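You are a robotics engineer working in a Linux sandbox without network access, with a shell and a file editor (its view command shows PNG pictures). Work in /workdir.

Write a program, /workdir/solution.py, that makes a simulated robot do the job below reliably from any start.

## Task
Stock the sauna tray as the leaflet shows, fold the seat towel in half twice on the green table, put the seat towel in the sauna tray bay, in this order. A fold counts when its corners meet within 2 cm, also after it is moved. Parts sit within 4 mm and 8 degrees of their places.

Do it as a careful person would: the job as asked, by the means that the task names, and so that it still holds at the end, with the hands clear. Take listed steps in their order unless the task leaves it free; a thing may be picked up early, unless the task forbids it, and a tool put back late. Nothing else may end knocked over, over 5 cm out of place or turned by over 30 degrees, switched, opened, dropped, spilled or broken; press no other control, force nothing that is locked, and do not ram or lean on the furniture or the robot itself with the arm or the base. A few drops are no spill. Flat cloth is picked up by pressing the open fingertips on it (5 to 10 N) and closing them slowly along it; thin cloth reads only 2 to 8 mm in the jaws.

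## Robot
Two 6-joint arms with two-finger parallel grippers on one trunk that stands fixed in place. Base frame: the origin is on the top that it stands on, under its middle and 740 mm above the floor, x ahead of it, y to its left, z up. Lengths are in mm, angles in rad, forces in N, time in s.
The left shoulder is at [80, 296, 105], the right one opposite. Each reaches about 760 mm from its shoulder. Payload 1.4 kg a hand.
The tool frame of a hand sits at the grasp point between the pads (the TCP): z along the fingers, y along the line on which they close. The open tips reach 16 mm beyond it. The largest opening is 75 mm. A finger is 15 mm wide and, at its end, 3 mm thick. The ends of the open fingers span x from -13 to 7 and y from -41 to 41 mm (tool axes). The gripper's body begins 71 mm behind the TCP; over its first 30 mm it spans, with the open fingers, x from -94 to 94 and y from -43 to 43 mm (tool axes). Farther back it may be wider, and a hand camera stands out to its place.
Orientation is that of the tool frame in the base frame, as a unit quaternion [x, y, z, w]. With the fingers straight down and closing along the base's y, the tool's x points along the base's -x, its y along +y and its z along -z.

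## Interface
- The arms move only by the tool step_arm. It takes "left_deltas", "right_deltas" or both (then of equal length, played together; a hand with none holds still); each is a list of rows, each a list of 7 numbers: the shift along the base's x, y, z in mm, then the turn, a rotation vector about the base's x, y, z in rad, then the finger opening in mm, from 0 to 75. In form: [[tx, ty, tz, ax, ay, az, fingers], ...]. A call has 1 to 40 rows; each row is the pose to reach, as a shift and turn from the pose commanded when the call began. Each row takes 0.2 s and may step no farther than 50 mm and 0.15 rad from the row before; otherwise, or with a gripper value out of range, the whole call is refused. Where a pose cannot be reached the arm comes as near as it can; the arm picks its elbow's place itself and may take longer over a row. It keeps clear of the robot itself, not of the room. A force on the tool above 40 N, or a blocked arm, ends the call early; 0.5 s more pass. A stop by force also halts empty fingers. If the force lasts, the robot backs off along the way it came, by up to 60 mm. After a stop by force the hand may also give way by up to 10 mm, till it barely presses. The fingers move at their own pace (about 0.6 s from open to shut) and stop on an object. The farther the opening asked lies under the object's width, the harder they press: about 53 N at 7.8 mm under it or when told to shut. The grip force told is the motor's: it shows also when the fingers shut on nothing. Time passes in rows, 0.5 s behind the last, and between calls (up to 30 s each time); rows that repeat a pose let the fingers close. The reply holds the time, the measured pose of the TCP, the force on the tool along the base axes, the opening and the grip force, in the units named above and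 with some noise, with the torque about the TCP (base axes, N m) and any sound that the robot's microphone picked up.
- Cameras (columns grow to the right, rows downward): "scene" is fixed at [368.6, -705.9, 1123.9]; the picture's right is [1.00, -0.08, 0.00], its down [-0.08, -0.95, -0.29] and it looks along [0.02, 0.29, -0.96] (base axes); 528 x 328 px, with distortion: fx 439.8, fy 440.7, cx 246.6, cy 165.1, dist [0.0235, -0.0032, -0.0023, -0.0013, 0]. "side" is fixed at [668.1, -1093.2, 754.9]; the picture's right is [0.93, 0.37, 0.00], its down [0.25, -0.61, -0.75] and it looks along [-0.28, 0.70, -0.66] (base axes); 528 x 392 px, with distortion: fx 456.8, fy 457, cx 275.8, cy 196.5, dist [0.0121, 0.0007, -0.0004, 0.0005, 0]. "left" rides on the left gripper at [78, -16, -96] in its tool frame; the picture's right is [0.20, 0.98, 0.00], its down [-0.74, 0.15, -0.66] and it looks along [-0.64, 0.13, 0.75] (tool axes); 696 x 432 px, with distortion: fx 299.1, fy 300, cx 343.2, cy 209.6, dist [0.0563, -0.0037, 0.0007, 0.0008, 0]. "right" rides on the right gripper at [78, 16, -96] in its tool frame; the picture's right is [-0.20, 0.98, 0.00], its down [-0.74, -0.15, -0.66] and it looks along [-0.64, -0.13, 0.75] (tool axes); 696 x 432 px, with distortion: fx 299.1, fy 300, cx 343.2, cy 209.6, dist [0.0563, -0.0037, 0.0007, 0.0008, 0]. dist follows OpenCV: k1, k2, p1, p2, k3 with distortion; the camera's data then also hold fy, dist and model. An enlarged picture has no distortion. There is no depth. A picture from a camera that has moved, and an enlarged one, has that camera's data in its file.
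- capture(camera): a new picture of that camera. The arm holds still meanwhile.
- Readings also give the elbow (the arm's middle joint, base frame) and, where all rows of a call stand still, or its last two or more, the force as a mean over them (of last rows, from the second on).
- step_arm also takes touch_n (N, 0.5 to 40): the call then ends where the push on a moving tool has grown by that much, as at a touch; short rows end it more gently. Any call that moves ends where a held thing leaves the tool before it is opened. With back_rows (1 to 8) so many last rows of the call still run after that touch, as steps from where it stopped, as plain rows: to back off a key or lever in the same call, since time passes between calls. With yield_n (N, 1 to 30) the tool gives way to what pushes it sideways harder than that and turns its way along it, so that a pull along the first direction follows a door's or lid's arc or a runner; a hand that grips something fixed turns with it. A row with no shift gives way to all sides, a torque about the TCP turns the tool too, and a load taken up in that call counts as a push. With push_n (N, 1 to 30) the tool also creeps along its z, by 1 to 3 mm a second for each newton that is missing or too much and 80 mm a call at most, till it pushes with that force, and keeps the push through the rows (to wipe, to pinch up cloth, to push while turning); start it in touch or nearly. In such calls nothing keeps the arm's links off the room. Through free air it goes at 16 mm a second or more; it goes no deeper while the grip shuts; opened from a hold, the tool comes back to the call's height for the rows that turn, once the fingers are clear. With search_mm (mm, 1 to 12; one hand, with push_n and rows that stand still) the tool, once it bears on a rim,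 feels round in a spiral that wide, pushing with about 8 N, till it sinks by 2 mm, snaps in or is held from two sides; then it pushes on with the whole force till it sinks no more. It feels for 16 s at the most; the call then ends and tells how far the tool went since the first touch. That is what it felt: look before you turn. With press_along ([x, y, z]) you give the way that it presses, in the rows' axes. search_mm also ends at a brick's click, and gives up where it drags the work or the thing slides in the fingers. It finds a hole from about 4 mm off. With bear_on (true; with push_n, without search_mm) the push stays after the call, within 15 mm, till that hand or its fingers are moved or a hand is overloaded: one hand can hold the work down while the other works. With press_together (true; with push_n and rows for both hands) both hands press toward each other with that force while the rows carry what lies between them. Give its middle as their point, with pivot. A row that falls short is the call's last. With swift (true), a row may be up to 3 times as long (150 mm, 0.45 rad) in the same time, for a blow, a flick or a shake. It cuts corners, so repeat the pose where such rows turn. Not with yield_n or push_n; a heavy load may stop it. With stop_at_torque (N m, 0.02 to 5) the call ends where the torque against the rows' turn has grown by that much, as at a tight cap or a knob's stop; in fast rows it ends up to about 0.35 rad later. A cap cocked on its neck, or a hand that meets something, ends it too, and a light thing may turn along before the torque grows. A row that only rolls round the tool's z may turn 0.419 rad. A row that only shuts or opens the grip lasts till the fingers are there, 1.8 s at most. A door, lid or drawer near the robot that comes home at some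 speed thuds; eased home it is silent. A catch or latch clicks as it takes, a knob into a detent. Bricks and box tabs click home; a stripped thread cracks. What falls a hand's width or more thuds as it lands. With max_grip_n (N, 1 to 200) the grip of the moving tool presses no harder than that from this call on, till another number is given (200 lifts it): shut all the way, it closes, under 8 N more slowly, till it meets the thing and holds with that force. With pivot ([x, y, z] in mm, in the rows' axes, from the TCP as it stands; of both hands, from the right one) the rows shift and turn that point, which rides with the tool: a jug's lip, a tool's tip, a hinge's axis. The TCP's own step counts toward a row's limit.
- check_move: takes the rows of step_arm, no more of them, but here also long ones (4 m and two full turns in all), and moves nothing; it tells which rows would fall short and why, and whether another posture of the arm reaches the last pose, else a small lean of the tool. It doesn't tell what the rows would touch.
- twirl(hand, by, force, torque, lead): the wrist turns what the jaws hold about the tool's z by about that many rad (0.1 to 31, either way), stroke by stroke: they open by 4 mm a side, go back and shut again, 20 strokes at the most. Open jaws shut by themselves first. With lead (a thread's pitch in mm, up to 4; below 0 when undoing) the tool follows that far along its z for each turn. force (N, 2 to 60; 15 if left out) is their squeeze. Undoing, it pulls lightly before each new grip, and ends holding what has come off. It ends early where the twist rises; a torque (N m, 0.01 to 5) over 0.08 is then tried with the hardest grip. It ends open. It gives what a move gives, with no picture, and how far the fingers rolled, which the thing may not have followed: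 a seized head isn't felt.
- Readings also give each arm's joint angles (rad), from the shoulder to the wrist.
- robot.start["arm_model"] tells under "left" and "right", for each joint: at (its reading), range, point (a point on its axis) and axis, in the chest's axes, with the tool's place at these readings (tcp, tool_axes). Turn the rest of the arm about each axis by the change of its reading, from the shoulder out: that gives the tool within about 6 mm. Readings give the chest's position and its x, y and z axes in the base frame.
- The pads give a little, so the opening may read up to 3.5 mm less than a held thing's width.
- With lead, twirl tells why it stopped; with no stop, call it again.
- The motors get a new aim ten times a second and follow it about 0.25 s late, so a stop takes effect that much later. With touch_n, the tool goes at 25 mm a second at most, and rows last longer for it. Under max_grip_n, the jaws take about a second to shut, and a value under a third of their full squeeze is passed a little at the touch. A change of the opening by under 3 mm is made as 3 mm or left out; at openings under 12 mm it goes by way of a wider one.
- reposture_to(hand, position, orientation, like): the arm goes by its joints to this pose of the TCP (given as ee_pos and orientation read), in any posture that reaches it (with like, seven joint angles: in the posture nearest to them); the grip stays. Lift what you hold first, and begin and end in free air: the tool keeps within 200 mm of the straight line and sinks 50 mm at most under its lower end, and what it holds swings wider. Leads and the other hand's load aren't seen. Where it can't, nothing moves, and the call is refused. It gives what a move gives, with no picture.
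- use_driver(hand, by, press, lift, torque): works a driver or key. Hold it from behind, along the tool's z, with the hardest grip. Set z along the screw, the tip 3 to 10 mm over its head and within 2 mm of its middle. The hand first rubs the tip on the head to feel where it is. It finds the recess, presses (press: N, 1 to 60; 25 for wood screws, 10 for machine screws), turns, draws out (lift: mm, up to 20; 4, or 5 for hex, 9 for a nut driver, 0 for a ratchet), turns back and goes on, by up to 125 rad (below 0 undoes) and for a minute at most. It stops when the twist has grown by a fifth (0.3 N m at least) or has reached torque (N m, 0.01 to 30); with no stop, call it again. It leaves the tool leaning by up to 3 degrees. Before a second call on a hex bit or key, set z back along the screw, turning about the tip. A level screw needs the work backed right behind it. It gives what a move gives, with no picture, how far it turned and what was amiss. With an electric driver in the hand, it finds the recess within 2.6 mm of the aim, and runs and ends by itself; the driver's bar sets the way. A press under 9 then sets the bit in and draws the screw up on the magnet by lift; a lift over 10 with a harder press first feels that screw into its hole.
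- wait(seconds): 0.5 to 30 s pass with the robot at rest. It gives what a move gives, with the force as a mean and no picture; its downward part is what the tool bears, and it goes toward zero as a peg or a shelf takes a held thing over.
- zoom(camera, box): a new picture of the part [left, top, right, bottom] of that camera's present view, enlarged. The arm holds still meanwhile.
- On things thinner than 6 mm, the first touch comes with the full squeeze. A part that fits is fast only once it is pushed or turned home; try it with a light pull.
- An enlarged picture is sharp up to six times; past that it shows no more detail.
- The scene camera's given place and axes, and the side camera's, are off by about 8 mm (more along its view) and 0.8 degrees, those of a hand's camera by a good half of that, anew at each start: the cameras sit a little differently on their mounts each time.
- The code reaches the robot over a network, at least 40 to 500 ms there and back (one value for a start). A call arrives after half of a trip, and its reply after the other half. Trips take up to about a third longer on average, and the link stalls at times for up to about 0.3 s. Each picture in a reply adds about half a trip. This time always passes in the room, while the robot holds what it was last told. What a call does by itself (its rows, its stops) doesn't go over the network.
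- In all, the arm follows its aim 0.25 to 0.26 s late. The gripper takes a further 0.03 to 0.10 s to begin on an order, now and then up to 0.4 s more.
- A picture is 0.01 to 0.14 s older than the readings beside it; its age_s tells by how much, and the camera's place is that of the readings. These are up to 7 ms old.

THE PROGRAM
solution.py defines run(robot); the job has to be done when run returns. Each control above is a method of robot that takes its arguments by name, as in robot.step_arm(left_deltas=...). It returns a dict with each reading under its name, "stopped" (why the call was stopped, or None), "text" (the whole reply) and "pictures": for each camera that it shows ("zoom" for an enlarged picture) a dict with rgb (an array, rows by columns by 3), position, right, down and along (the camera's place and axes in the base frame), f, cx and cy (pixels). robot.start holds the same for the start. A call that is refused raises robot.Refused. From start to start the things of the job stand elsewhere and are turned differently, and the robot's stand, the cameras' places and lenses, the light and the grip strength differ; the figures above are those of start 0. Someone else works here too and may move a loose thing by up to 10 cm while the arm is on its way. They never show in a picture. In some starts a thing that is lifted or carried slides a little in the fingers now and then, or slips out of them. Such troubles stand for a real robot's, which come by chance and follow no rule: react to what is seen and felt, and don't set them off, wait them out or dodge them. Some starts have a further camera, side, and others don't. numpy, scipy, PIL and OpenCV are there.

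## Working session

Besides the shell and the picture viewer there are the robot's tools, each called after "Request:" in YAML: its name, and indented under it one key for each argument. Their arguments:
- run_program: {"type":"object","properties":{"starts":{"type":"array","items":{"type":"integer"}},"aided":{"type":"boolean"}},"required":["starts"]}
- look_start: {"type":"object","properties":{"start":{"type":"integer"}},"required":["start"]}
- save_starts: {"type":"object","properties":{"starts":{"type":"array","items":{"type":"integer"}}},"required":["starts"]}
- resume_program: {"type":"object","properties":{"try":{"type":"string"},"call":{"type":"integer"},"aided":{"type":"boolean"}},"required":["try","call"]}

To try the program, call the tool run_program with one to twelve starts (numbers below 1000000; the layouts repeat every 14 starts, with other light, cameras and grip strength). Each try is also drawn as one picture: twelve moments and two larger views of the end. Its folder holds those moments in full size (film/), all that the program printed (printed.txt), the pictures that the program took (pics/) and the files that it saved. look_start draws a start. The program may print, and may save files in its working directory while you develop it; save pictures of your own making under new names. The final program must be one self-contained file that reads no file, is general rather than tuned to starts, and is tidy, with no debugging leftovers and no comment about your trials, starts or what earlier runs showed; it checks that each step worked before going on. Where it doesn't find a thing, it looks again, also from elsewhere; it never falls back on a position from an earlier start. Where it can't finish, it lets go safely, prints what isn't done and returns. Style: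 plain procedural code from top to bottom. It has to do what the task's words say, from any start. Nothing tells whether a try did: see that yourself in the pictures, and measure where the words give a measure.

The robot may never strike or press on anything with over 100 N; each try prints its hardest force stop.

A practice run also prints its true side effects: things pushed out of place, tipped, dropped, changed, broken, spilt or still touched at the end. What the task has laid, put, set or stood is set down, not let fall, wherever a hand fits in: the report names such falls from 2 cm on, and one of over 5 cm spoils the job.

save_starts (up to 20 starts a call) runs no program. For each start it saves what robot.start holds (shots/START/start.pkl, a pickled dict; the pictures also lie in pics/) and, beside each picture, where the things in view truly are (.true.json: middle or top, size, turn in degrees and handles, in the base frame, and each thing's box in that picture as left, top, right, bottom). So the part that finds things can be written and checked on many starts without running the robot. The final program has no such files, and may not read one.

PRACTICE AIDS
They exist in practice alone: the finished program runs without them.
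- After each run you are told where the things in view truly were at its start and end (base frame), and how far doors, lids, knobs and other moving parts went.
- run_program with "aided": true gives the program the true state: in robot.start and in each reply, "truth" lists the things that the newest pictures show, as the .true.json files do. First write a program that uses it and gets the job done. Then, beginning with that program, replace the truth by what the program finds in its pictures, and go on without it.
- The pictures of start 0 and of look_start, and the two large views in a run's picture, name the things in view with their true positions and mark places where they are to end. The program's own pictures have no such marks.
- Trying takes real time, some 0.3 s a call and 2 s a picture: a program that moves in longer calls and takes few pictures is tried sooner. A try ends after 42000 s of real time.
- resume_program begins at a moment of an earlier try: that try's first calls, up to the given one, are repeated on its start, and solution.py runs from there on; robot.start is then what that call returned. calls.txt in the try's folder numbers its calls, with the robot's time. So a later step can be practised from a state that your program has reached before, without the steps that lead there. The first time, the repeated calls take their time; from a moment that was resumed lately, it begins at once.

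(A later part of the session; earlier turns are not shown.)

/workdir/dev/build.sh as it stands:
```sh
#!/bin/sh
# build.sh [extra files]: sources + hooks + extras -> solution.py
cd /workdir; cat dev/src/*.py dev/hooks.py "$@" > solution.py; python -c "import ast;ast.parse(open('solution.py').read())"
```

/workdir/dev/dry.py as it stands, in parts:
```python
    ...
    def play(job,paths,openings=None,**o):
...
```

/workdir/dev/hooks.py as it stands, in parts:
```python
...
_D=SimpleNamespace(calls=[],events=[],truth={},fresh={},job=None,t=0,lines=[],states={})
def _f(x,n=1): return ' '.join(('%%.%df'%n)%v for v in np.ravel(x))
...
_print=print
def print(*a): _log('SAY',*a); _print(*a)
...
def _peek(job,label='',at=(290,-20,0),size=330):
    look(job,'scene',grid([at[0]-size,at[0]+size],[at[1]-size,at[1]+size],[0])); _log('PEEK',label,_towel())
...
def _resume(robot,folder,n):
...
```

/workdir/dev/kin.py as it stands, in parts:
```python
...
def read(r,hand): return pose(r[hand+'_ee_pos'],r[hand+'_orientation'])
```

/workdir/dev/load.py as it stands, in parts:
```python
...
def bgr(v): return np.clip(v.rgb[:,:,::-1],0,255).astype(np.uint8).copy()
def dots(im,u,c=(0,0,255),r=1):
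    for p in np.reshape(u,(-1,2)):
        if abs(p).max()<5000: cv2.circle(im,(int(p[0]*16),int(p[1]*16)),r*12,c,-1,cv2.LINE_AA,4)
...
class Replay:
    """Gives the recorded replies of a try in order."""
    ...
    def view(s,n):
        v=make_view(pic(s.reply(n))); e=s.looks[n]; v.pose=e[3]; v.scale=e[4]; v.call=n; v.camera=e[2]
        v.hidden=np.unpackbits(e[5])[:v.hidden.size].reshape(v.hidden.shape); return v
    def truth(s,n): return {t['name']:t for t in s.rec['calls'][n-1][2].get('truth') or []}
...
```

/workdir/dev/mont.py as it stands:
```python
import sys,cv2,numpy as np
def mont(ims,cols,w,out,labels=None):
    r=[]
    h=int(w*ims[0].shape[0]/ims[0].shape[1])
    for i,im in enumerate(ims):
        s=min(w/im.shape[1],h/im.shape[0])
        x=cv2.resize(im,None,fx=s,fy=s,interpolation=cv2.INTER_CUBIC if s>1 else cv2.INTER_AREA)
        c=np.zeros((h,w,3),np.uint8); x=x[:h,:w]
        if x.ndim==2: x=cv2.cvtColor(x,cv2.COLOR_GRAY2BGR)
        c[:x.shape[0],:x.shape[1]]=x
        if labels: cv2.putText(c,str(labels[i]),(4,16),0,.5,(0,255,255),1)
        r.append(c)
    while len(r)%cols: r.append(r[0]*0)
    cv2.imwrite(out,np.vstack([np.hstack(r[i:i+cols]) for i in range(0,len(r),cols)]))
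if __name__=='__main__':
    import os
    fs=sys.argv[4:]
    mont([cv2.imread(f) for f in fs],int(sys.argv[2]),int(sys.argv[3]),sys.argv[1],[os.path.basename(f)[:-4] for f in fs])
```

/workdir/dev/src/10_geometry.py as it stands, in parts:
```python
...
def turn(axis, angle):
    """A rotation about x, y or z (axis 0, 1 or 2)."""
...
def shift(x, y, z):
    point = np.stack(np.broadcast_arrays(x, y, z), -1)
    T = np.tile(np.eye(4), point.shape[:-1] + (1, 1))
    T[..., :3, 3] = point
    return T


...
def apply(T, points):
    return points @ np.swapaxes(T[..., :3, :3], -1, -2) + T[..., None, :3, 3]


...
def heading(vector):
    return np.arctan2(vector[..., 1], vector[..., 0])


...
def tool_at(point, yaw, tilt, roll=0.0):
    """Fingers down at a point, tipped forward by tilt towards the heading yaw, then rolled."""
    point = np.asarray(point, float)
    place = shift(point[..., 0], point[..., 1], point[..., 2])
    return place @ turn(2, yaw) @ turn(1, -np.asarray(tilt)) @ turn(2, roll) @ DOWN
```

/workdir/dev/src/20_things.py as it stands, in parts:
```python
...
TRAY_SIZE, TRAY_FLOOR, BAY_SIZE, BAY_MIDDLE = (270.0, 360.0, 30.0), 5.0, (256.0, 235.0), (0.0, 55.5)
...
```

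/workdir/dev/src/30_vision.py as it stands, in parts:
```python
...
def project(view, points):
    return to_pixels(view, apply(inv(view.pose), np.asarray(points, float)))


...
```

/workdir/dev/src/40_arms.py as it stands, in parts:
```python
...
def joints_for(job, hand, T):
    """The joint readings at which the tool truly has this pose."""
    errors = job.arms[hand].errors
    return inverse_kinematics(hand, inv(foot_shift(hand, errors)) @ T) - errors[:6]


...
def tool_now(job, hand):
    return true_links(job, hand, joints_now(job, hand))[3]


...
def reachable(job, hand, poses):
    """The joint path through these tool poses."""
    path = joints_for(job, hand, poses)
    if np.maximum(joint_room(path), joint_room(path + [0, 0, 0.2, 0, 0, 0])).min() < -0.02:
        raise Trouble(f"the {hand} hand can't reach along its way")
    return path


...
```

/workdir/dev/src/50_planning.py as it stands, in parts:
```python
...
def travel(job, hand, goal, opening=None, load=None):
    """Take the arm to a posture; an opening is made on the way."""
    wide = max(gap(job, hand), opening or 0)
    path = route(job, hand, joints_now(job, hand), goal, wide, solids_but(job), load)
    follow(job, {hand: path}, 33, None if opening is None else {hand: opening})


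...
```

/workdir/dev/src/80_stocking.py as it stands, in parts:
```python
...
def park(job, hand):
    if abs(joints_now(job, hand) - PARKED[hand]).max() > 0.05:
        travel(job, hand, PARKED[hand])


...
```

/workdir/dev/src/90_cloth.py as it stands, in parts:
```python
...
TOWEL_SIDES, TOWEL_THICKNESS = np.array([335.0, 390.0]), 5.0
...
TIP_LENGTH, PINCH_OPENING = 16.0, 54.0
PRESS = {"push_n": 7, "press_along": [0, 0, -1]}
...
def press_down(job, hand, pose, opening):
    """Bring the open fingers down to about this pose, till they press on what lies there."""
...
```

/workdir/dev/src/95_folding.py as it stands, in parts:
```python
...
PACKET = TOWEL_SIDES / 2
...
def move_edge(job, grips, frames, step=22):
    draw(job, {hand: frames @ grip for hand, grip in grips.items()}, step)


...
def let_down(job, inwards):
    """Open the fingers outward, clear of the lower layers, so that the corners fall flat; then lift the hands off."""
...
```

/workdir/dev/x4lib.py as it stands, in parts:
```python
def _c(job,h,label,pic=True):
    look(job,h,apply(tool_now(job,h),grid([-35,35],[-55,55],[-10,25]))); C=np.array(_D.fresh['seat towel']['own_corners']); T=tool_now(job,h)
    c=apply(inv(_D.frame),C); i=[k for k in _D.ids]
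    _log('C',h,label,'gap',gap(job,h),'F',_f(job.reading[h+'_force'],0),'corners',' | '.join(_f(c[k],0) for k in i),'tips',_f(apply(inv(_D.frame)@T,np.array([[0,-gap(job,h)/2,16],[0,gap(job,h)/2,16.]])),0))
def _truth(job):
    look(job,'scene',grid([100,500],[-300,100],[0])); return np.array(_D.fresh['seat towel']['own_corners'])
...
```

```bash
cd /workdir
cat > dev/x5.py <<'E'
def _grab(job,h,ids,way,lateral,yaw,depth,opening,dz,cap,layers,force=7,tilt=0):
    C=_truth(job); _D.ids=ids; _D.frame=shift(*C[ids[0]][:2],0)@turn(2,way); inward=_D.frame[:3,0]
    press=dict(PRESS,push_n=force)
    pins=tool_at(apply(_D.frame,np.array([[depth,lateral,2.4*layers+7*np.sin(tilt)]]))[0],yaw,tilt); side=np.sign(pins[:3,1]@inward)
    op=np.r_[np.linspace(opening,16+3*layers,10),3.5*layers]; sway=np.minimum(dz/op,cap)
    poses=pins@turn(0,-side*sway)@shift(0,-side*op/2,-16)
    travel(job,h,joints_for(job,h,shift(0,0,55)@poses[0]),opening)
    press_down(job,h,shift(0,0,2.5*layers)@poses[0],opening); _c(job,h,'down')
    grip=shift(*(tool_now(job,h)-poses[0])[:2,3],0)@poses[-1]
    for a,b in ((0,4),(4,9)):
        play(job,{h:reachable(job,h,poses[a:b+1]@inv(poses[a])@tool_now(job,h))},{h:op[a:b+1]},**press); _c(job,h,'close')
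    play(job,{h:reachable(job,h,poses[[10,10,10]]@inv(poses[9])@tool_now(job,h))},{h:[0,0,0]},max_grip_n=200); _c(job,h,'shut')
    return C[ids[0]],grip
def _main(robot):
    job=_resume(robot,'047_start2',491)
    b=-0.39
    K,grip=_grab(job,'right',[1,2,3,0],b+np.pi,-30,b+np.pi/2,60,75,9.6,0.2,4)
    picked=shift(*K[:2],0)@turn(2,b+0.75*np.pi); grip=inv(picked)@grip; h='right'
    place = job.tray @ shift(*BAY_MIDDLE - PACKET[::-1] / 2, TRAY_FLOOR) @ turn(2, np.pi / 4)
    move_edge(job, {"right": grip}, picked @ shift([15, 70, 90], 0, [60, 190, 290]), 16); _c(job,h,'up'); _peek(job,at=(450,-250,100),size=200)
    grip = tool_at(grip[:3, 3] * [1, 1, 0], heading(-grip[:3, 0]), 0.4) @ shift(0, 0, -TIP_LENGTH)
    move_edge(job, {"right": grip}, place @ shift([-20, 120, 225], [120, 50, 0], [285, 280, 250]), 16); _peek(job,at=(540,-460,60),size=200)
    move_edge(job, {"right": grip}, place @ shift([225, 190, 70], 0, [225, 205, 95]), 12); _peek(job,at=(540,-460,0),size=200)
    move_edge(job, {"right": grip}, place @ shift([0], 0, [4 * TOWEL_THICKNESS]), 8); _c(job,h,'low')
    let_down(job, {"right": place[:3, 0]}); _c(job,h,'released')
    park(job,'right')
    _peek(job,at=(540,-460,0),size=180)
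    C=np.array(_D.fresh['seat towel']['own_corners']); _print(_f(C,0),norm(C[:,None,:2]-C[:,:2],axis=2).max())
E
sh dev/build.sh dev/x4lib.py dev/x5.py
cat > dev/cm.py <<'E'
exec(open('/workdir/dev/load.py').read())
R=Replay(sys.argv[1])
L=[l for l in open(R.folder+'/log.txt') if ' C ' in l or 'CRASH' in l or ' PEEK' in l]; print(''.join(l[:170] for l in L if ' PEEK' not in l))
ims=[];ns=[int(l.split()[0]) for l in L if ' C ' in l or ' PEEK' in l]
for n in ns:
    v=R.view(n); im=bgr(v); dots(im,project(v,np.array(R.truth(n)['seat towel']['own_corners'])),r=4); ims.append(im)
mont(ims,4,400,'/workdir/tmp/m.png',list(map(str,ns)))
E
```

```text
(no output)
```

Request:
resume_program:
  try: "047_start2"
  call: 534
  aided: true

```text
start 2: the program ran to its end; ended at 1078 s after 39 calls; force stops 0; side effects: none; picture: runs/051_start2/film.png
truly, at the start (base frame, mm): tar shampoo bottle middle [453.0, -198.0, 57.0], turned -25.0 degrees; lotion bottle middle [154.0, -330.0, 52.0], turned 131.0 degrees; birch scent bottle middle [250.0, -316.0, 49.0], turned -47.0 degrees; sauna honey bottle middle [179.0, -428.0, 40.0], turned -138.0 degrees; tar soap bar middle [300.0, -375.0, 35.0], turned 103.0 degrees; sauna sand timer middle [482.0, -267.0, 9.0], turned -44.0 degrees; nail brush middle [354.0, -253.0, 43.0], turned -136.0 degrees; pumice stone middle [242.0, -461.0, 38.0], turned 78.0 degrees; seat towel middle [217.0, -139.0, 21.0], its own corners [[182.0, -137.0, 3.0], [99.0, -172.0, 3.0], [236.0, -263.0, 3.0], [270.0, 8.0, 3.0]], 29% lying open; green table top [375.0, -191.0, 0.0], turned -45.0 degrees; sauna tray bay top [541.0, -463.0, 5.0], turned -45.0 degrees; sauna tray middle [502.0, -502.0, 15.0], turned -45.0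 degrees
truly, at the end (base frame, mm): tar shampoo bottle middle [466.0, -675.0, 63.0], turned -69.0 degrees; lotion bottle middle [330.0, -537.0, 58.0], turned 11.0 degrees; birch scent bottle middle [420.0, -629.0, 55.0], turned 147.0 degrees; sauna honey bottle middle [378.0, -584.0, 46.0], turned 117.0 degrees; tar soap bar middle [504.0, -628.0, 41.0], turned 135.0 degrees; sauna sand timer middle [458.0, -583.0, 71.0], turned -45.0 degrees; nail brush middle [418.0, -540.0, 49.0], turned -45.0 degrees; pumice stone middle [372.0, -497.0, 44.0], turned 134.0 degrees; seat towel middle [564.0, -457.0, 27.0], its own corners [[424.0, -437.0, 22.0], [582.0, -413.0, 9.0], [428.0, -453.0, 9.0], [425.0, -428.0, 9.0]], 23% lying open; green table top [375.0, -191.0, 0.0], turned -45.0 degrees; sauna tray bay top [541.0, -463.0, 5.0], turned -45.0 degrees
424 -437 22 582 -413 9 428 -453 9 425 -428 9 159.81239000778382
530 t1078 END cpu 1 8
```

```bash
cd /workdir && python dev/cm.py 051_start2; grep " step" runs/051_start2/log.txt | cut -c1-130 | tail -16
```

```text
505 t1028 C right down gap 74.8 F 1 1 8 corners -0 0 3 | -1 -7 11 | 21 9 14 | 12 -6 27 tips -15 -29 -2 59 -29 8
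507 t1030 C right close gap 55.1 F 1 -1 7 corners 4 -2 3 | 0 -9 9 | 21 9 14 | 14 -4 28 tips 6 -29 -1 60 -29 8
509 t1032 C right close gap 27.8 F 0 -0 9 corners 25 -8 13 | 26 -11 17 | 21 -1 27 | 35 -12 47 tips 31 -29 2 58 -29 8
511 t1034 C right shut gap 8.1 F 2 1 12 corners 6 2 10 | 47 -13 25 | 43 -2 39 | 51 -10 51 tips 51 -28 7 59 -28 8
513 t1039 C right up gap 7.6 F -0 -0 -2 corners 93 -19 30 | 111 -79 298 | 116 -61 303 | 124 -63 315 tips 107 -100 292 115 -100 290
524 t1068 C right low gap 7.6 F 2 -1 1 corners -207 90 9 | -92 148 37 | -77 141 44 | -87 138 58 tips -115 158 27 -118 151 27
527 t1071 C right released gap 44.3 F -0 0 -1 corners -207 90 9 | -80 186 9 | -67 164 9 | -70 172 22 tips -98 195 100 -115 154 101

504 t1028   step r 4 d 0.0 0.0 0.0 at 420 -215 22 F 1 1 8 gap 74.8 0.1 {'push_n': 7} 
506 t1030   step r 5 d -9.1 3.8 -0.3 at 410 -212 22 F 1 -1 7 gap 55.1 0.0 {'push_n': 7} 
508 t1032   step r 6 d -11.6 4.9 1.8 at 400 -208 24 F 0 -0 9 gap 27.8 3.3 {'push_n': 7} 
510 t1034   step r 3 d -6.3 2.7 1.4 at 390 -204 26 F 2 1 12 gap 8.1 49.8 {'max_grip_n': 200} 
512 t1039   step r 20 d -33.7 83.0 293.0 at 355 -122 310 F -0 -0 -2 gap 7.6 46.6  
515 t1044   step r 20 d 44.7 -96.9 0.0 at 402 -216 312 F -0 -0 0 gap 7.6 46.9  
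516 t1049   step r 20 d 44.1 -99.5 -2.3 at 444 -316 312 F -2 0 -2 gap 7.6 46.2  
517 t1054   step r 19 d 243.0 -121.0 -34.7 at 688 -439 272 F -2 0 -2 gap 7.6 47.1  
519 t1059   step r 20 d -112.1 3.0 -113.8 at 582 -432 166 F 2 -0 0 gap 7.6 46.4  
520 t1061   step r 7 d -48.2 -4.1 -45.7 at 533 -437 117 F 2 0 1 gap 7.6 46.2  
522 t1066   step r 20 d -59.7 1.3 -63.8 at 477 -436 54 F 1 -0 0 gap 7.6 46.2  
523 t1068   step r 2 d -11.7 1.0 -8.9 at 468 -436 46 F 2 -1 1 gap 7.6 46.3  
525 t1069   step r 4 d -14.3 -14.2 3.2 at 446 -450 48 F 1 -0 -0 gap 44.3 0.1  
526 t1071   step r 6 d 7.4 0.9 71.7 at 452 -450 120 F -0 0 -1 gap 44.3 0.0  
528 t1076   step r 20 d -525.9 -189.8 176.7 at -73 -641 297 F 0 -0 -0 gap 44.3 0.1  
529 t1078   step r 4 d -95.2 85.3 34.7 at -172 -556 332 F 0 0 -2 gap 44.3 0.1  
```

View /workdir/tmp/m.png

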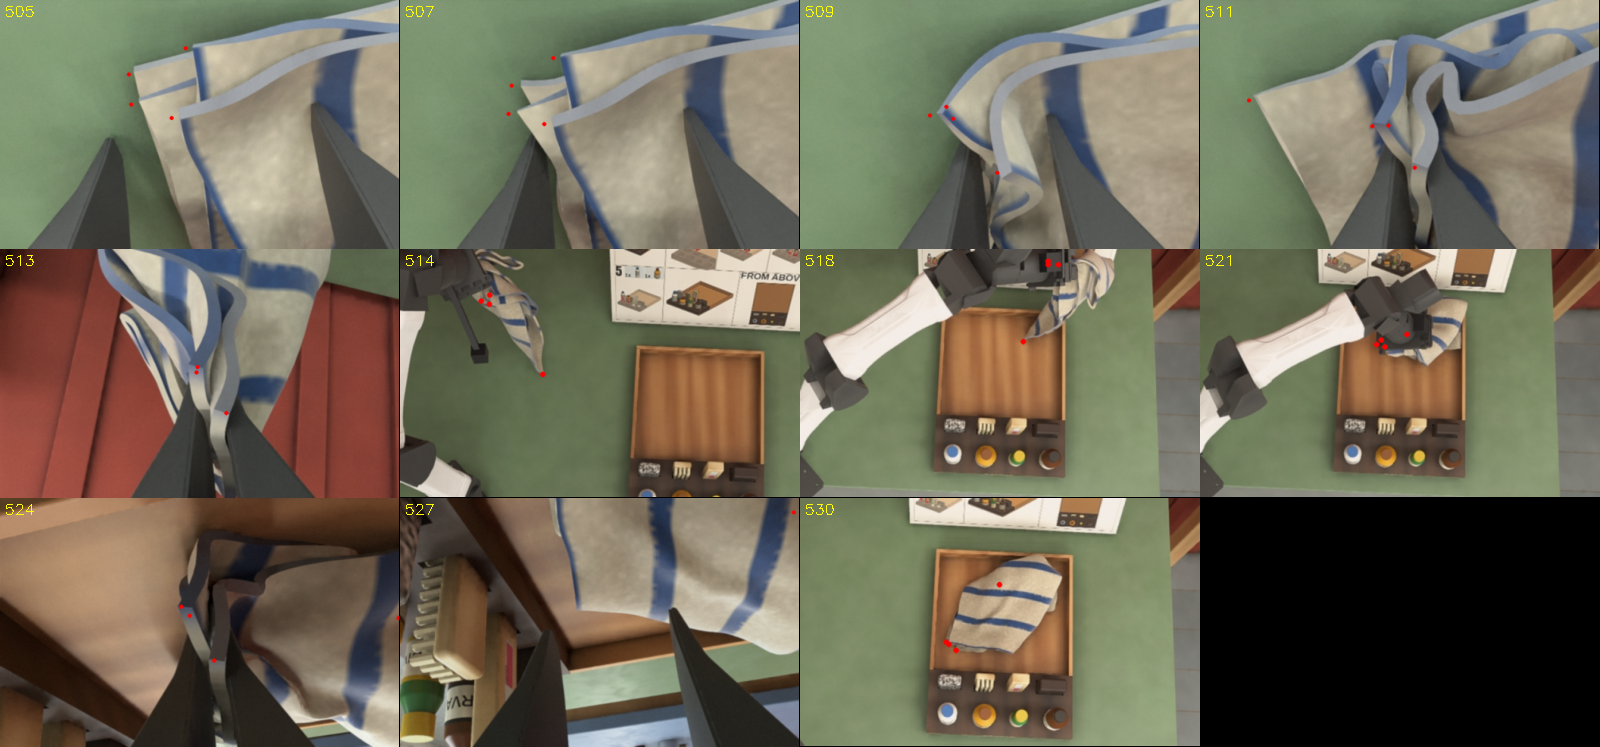

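```bash
cd /workdir && python - <<'E'
s=open('dev/x5.py').read()
s=s.replace("b+np.pi,-30,b+np.pi/2,60,75,9.6,0.2,4)","b+np.pi,-32,b+np.pi/2,100,75,0,0,4)")
open('dev/x5.py','w').write(s)
E
sh dev/build.sh dev/x4lib.py dev/x5.py
```

```text
(no output)
```

Request:
resume_program:
  try: "047_start2"
  call: 534
  aided: true

```text
start 2: the program ran to its end; ended at 1079 s after 38 calls; force stops 0; side effects: none; picture: runs/052_start2/film.png
truly, at the start (base frame, mm): tar shampoo bottle middle [453.0, -198.0, 57.0], turned -25.0 degrees; lotion bottle middle [154.0, -330.0, 52.0], turned 131.0 degrees; birch scent bottle middle [250.0, -316.0, 49.0], turned -47.0 degrees; sauna honey bottle middle [179.0, -428.0, 40.0], turned -138.0 degrees; tar soap bar middle [300.0, -375.0, 35.0], turned 103.0 degrees; sauna sand timer middle [482.0, -267.0, 9.0], turned -44.0 degrees; nail brush middle [354.0, -253.0, 43.0], turned -136.0 degrees; pumice stone middle [242.0, -461.0, 38.0], turned 78.0 degrees; seat towel middle [217.0, -139.0, 21.0], its own corners [[182.0, -137.0, 3.0], [99.0, -172.0, 3.0], [236.0, -263.0, 3.0], [270.0, 8.0, 3.0]], 29% lying open; green table top [375.0, -191.0, 0.0], turned -45.0 degrees; sauna tray bay top [541.0, -463.0, 5.0], turned -45.0 degrees; sauna tray middle [502.0, -502.0, 15.0], turned -45.0 degrees
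truly, at the end (base frame, mm): tar shampoo bottle middle [466.0, -675.0, 63.0], turned -69.0 degrees; lotion bottle middle [330.0, -537.0, 58.0], turned 11.0 degrees; birch scent bottle middle [420.0, -629.0, 55.0], turned 147.0 degrees; sauna honey bottle middle [378.0, -584.0, 46.0], turned 117.0 degrees; tar soap bar middle [504.0, -628.0, 41.0], turned 135.0 degrees; sauna sand timer middle [458.0, -583.0, 71.0], turned -45.0 degrees; nail brush middle [418.0, -540.0, 49.0], turned -45.0 degrees; pumice stone middle [372.0, -497.0, 44.0], turned 134.0 degrees; seat towel middle [584.0, -426.0, 27.0], its own corners [[440.0, -432.0, 11.0], [642.0, -350.0, 5.0], [515.0, -424.0, 9.0], [449.0, -425.0, 9.0]], 29% lying open; green table top [375.0, -191.0, 0.0], turned -45.0 degrees; sauna tray bay top [541.0, -463.0, 5.0], turned -45.0 degrees
440 -432 11 642 -350 5 515 -424 9 449 -425 9 218.00917411888886
529 t1078 END cpu 1 8
```

```bash
cd /workdir && python dev/cm.py 052_start2
```

```text
503 t1025 C right down gap 75.1 F 0 1 7 corners -0 0 3 | -0 -8 8 | 20 8 12 | 9 -7 20 tips 25 -30 9 100 -30 10
505 t1028 C right close gap 52.9 F 2 1 8 corners 13 1 3 | 13 -8 9 | 33 9 11 | 22 -6 21 tips 41 -31 9 94 -31 9
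507 t1030 C right close gap 27.0 F 3 -1 7 corners 17 1 3 | 19 -9 12 | 48 9 10 | 39 -8 20 tips 62 -32 10 89 -31 9
509 t1032 C right shut gap 11.3 F 3 -1 8 corners 21 1 3 | 27 -7 19 | 56 9 12 | 51 -8 21 tips 75 -31 10 87 -30 10
512 t1038 C right up gap 10.8 F -1 -1 -2 corners 140 -73 66 | 126 -99 250 | 139 -73 280 | 130 -80 295 tips 149 -101 304 159 -101 301
523 t1067 C right low gap 9.7 F 3 0 1 corners -245 7 4 | -151 112 8 | -94 119 9 | -103 130 13 tips -132 122 25 -136 113 25
526 t1071 C right released gap 44.3 F 2 1 -0 corners -238 9 5 | -149 126 9 | -88 152 9 | -83 162 11 tips -115 158 98 -132 117 98
```

View /workdir/tmp/m.png

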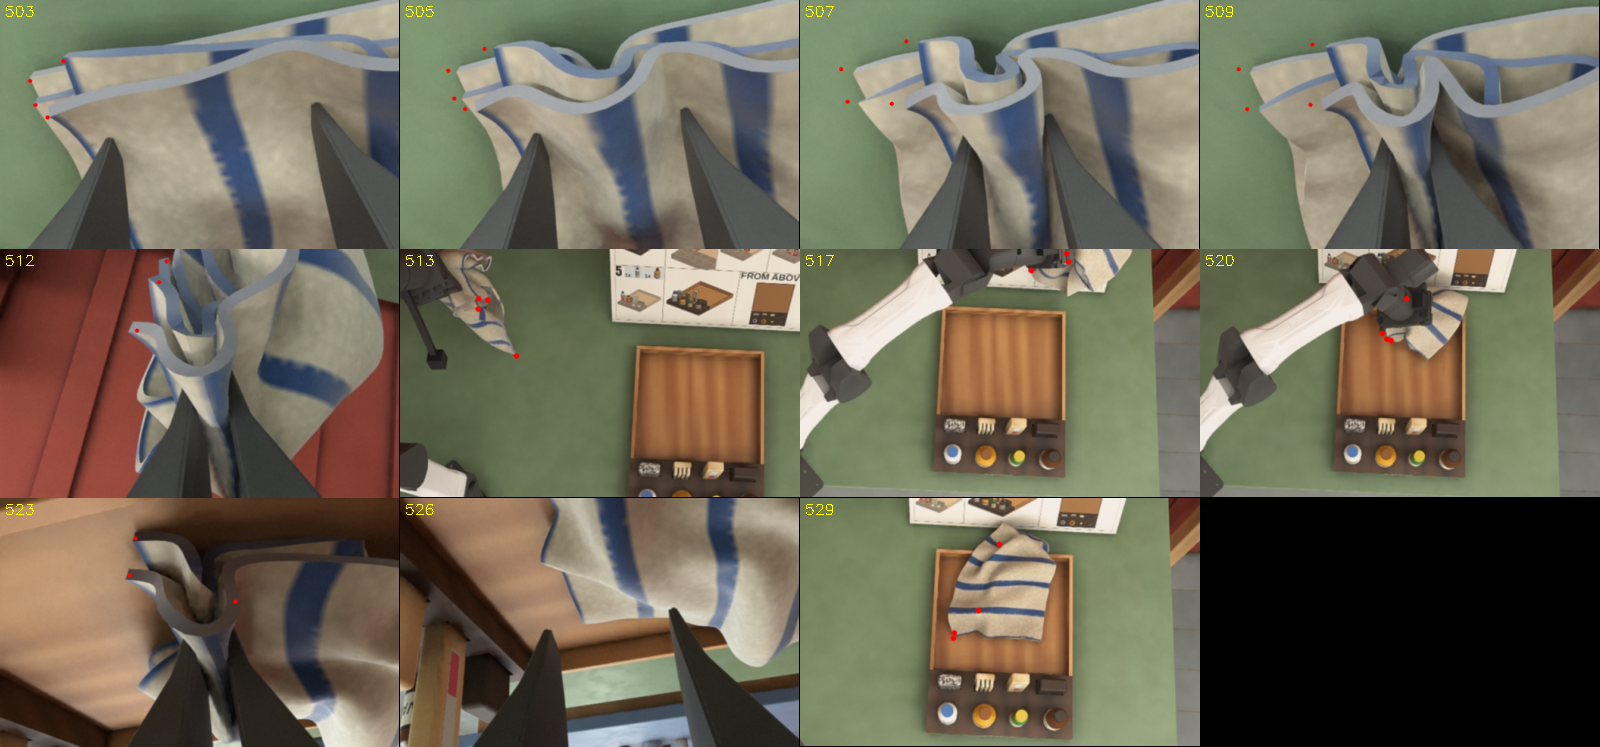

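```bash
cd /workdir && python - <<'E'
s=open('dev/x5.py').read()
s=s.replace("b+np.pi,-32,b+np.pi/2,100,75,0,0,4)","b+np.pi,-30,b+np.pi/2,60,75,11,0.65,4)")
s=s.replace("op=np.r_[np.linspace(opening,16+3*layers,10),3.5*layers]; sway=np.minimum(dz/op,cap)","op=np.r_[np.linspace(opening,18,14),12]; sway=np.minimum(dz/op,cap)")
s=s.replace("((0,4),(4,9))","((0,9),(9,13))").replace("poses[[10,10,10]]@inv(poses[9])","poses[[14,14,14]]@inv(poses[13])")
open('dev/x5.py','w').write(s)
E
sh dev/build.sh dev/x4lib.py dev/x5.py
```

```text
(no output)
```

Request:
resume_program:
  try: "047_start2"
  call: 534
  aided: true

```text
start 2: the program ran to its end; ended at 1030 s after 15 calls; force stops 0; side effects: st cloth is still touched; picture: runs/053_start2/film.png
truly, at the start (base frame, mm): tar shampoo bottle middle [453.0, -198.0, 57.0], turned -25.0 degrees; lotion bottle middle [154.0, -330.0, 52.0], turned 131.0 degrees; birch scent bottle middle [250.0, -316.0, 49.0], turned -47.0 degrees; sauna honey bottle middle [179.0, -428.0, 40.0], turned -138.0 degrees; tar soap bar middle [300.0, -375.0, 35.0], turned 103.0 degrees; sauna sand timer middle [482.0, -267.0, 9.0], turned -44.0 degrees; nail brush middle [354.0, -253.0, 43.0], turned -136.0 degrees; pumice stone middle [242.0, -461.0, 38.0], turned 78.0 degrees; seat towel middle [217.0, -139.0, 21.0], its own corners [[182.0, -137.0, 3.0], [99.0, -172.0, 3.0], [236.0, -263.0, 3.0], [270.0, 8.0, 3.0]], 29% lying open; green table top [375.0, -191.0, 0.0], turned -45.0 degrees; sauna tray bay top [541.0, -463.0, 5.0], turned -45.0 degrees; sauna tray middle [502.0, -502.0, 15.0], turned -45.0 degrees
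truly, at the end (base frame, mm): tar shampoo bottle middle [466.0, -675.0, 63.0], turned -69.0 degrees; lotion bottle middle [330.0, -537.0, 58.0], turned 11.0 degrees; birch scent bottle middle [420.0, -629.0, 55.0], turned 147.0 degrees; sauna honey bottle middle [378.0, -584.0, 46.0], turned 117.0 degrees; tar soap bar middle [504.0, -628.0, 41.0], turned 135.0 degrees; sauna sand timer middle [458.0, -583.0, 71.0], turned -45.0 degrees; nail brush middle [418.0, -540.0, 49.0], turned -45.0 degrees; pumice stone middle [372.0, -497.0, 44.0], turned 134.0 degrees; seat towel middle [385.0, -134.0, 14.0], its own corners [[413.0, -239.0, 32.0], [406.0, -238.0, 4.0], [411.0, -235.0, 10.0], [405.0, -249.0, 15.0]], 25% lying open; green table top [375.0, -191.0, 0.0], turned -45.0 degrees; sauna tray bay top [541.0, -463.0, 5.0], turned -45.0 degrees; sauna tray middle [502.0, -502.0, 15.0], turned -45.0 degrees; leaflet middle [753.0, -277.0, 133.0], turned -45.0 degrees
<run_path>.Trouble: the right hand can't reach along its way
506 t1029 END cpu 0 8
```

```bash
cd /workdir && python dev/cm.py 053_start2
```

```text
504 t1026 C right down gap 74.8 F 3 1 8 corners -0 1 3 | -0 -7 11 | 21 9 15 | 13 -5 27 tips -15 -30 -3 59 -30 8
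506 t1029 C right close gap 34.8 F 1 -0 7 corners 23 -5 4 | 19 -9 10 | 19 6 15 | 16 -7 32 tips 27 -28 -2 60 -28 8
506 t1029 CRASH <run_path>.Trouble: the right hand can't reach along its way < 597, in reachable < 2327, in _grab < 2333, in _main < 2284, in run < Traceback (most recent
```

View /workdir/tmp/m.png

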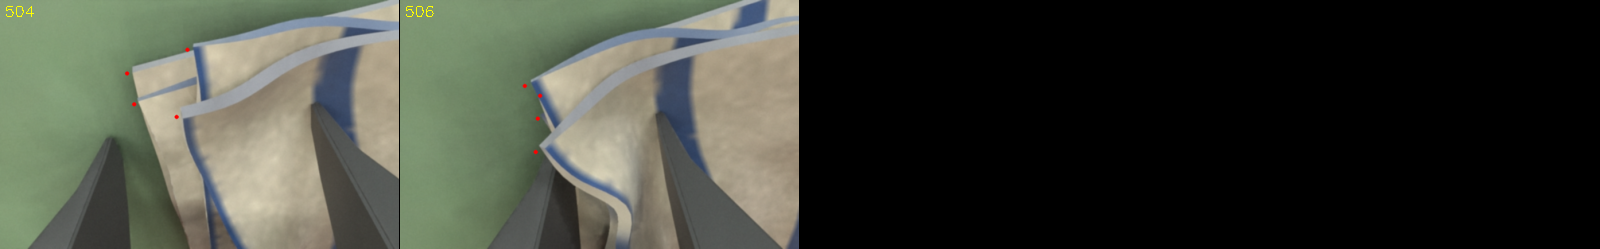

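```bash
cd /workdir && python - <<'E'
s=open('dev/x5.py').read()
s=s[:s.index('def _main')]+'''def _main(robot):
    job=_resume(robot,'047_start2',491)
    b=-0.39
    K,grip=_grab(job,'right',[1,2,3,0],b+np.pi/2,40,b,53,75,11,0.65,4)
    picked=shift(*K[:2],0)@turn(2,b); grip=inv(picked)@grip; h='right'
    place = job.tray @ shift(*BAY_MIDDLE + PACKET * [0.5,-0.5]+[10,-5], TRAY_FLOOR)
    move_edge(job, {"right": grip}, picked @ shift([0], -10, [30]), 8); _c(job,h,'up')
    grip = tool_at((grip@shift(0,0,16))[:3, 3] * [1, 1, 0], heading(-grip[:3, 0]), 0.4) @ shift(0, 0, -TIP_LENGTH)
    move_edge(job, {"right": grip}, np.array([picked @ shift(40, -40, 110), place@shift(-130,170,130)]), 14); _c(job,h,'up'); _peek(job,at=(480,-300,0),size=200)
    move_edge(job, {"right": grip}, place @ shift([-45], 55, [70]), 12); _peek(job,at=(540,-460,0),size=200)
    move_edge(job, {"right": grip}, place @ shift([0], 0, [4 * TOWEL_THICKNESS]), 8); _D.frame=place@turn(2,np.pi/2); _c(job,h,'low')
    let_down(job, {"right": place[:3, 1]}); _c(job,h,'released')
    park(job,'right')
    _peek(job,at=(540,-460,0),size=180)
    C=np.array(_D.fresh['seat towel']['own_corners']); _print(_f(C,0),norm(C[:,None,:2]-C[:,:2],axis=2).max())
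'''
open('dev/x5.py','w').write(s)
E
sh dev/build.sh dev/x4lib.py dev/x5.py
```

```text
(no output)
```

Request:
resume_program:
  try: "047_start2"
  call: 534
  aided: true

```text
start 2: the program ran to its end; ended at 1064 s after 35 calls; force stops 0; side effects: none; picture: runs/054_start2/film.png
truly, at the start (base frame, mm): tar shampoo bottle middle [453.0, -198.0, 57.0], turned -25.0 degrees; lotion bottle middle [154.0, -330.0, 52.0], turned 131.0 degrees; birch scent bottle middle [250.0, -316.0, 49.0], turned -47.0 degrees; sauna honey bottle middle [179.0, -428.0, 40.0], turned -138.0 degrees; tar soap bar middle [300.0, -375.0, 35.0], turned 103.0 degrees; sauna sand timer middle [482.0, -267.0, 9.0], turned -44.0 degrees; nail brush middle [354.0, -253.0, 43.0], turned -136.0 degrees; pumice stone middle [242.0, -461.0, 38.0], turned 78.0 degrees; seat towel middle [217.0, -139.0, 21.0], its own corners [[182.0, -137.0, 3.0], [99.0, -172.0, 3.0], [236.0, -263.0, 3.0], [270.0, 8.0, 3.0]], 29% lying open; green table top [375.0, -191.0, 0.0], turned -45.0 degrees; sauna tray bay top [541.0, -463.0, 5.0], turned -45.0 degrees; sauna tray middle [502.0, -502.0, 15.0], turned -45.0 degrees
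truly, at the end (base frame, mm): tar shampoo bottle middle [466.0, -675.0, 63.0], turned -69.0 degrees; lotion bottle middle [330.0, -537.0, 58.0], turned 11.0 degrees; birch scent bottle middle [420.0, -629.0, 55.0], turned 147.0 degrees; sauna honey bottle middle [378.0, -584.0, 46.0], turned 117.0 degrees; tar soap bar middle [504.0, -628.0, 41.0], turned 135.0 degrees; sauna sand timer middle [458.0, -583.0, 71.0], turned -45.0 degrees; nail brush middle [418.0, -540.0, 49.0], turned -45.0 degrees; pumice stone middle [372.0, -497.0, 44.0], turned 134.0 degrees; seat towel middle [554.0, -478.0, 18.0], its own corners [[523.0, -589.0, 28.0], [534.0, -603.0, 9.0], [532.0, -601.0, 16.0], [510.0, -589.0, 13.0]], 26% lying open; green table top [375.0, -191.0, 0.0], turned -45.0 degrees; sauna tray bay top [541.0, -463.0, 5.0], turned -45.0 degrees
523 -589 28 534 -603 9 532 -601 16 510 -589 13 27.784887978899608
526 t1064 END cpu 2 8
```

```bash
cd /workdir && python dev/cm.py 054_start2
```

```text
504 t1026 C right down gap 74.8 F 1 -1 10 corners 0 -1 3 | 9 -2 9 | -6 19 11 | 7 9 27 tips -21 40 -4 53 40 7
506 t1029 C right close gap 35.1 F 0 -2 8 corners 8 4 8 | 14 3 21 | 15 21 17 | 26 12 48 tips 20 40 -3 53 40 7
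508 t1031 C right close gap 19.2 F -2 -2 6 corners 23 7 3 | 24 4 18 | 28 22 19 | 18 13 46 tips 38 41 -3 54 41 8
510 t1033 C right shut gap 11.6 F -1 -2 7 corners 40 6 5 | 34 3 22 | 36 22 23 | 24 13 51 tips 48 41 3 57 40 11
512 t1035 C right up gap 11.6 F 1 0 -1 corners 24 4 26 | 19 3 44 | 22 22 46 | 12 13 74 tips 32 39 25 41 39 32
515 t1044 C right up gap 10.8 F -0 -0 -0 corners -43 -183 151 | -33 -180 175 | -25 -164 165 | -21 -163 191 tips -23 -159 134 -13 -163 135
520 t1052 C right low gap 10.8 F -2 3 1 corners 39 8 35 | 48 13 59 | 49 32 50 | 53 32 77 tips 48 39 21 59 39 21
523 t1056 C right released gap 43.5 F -1 1 0 corners -2 -0 4 | -2 3 11 | -9 27 8 | -0 17 23 tips 11 39 94 55 39 95
```

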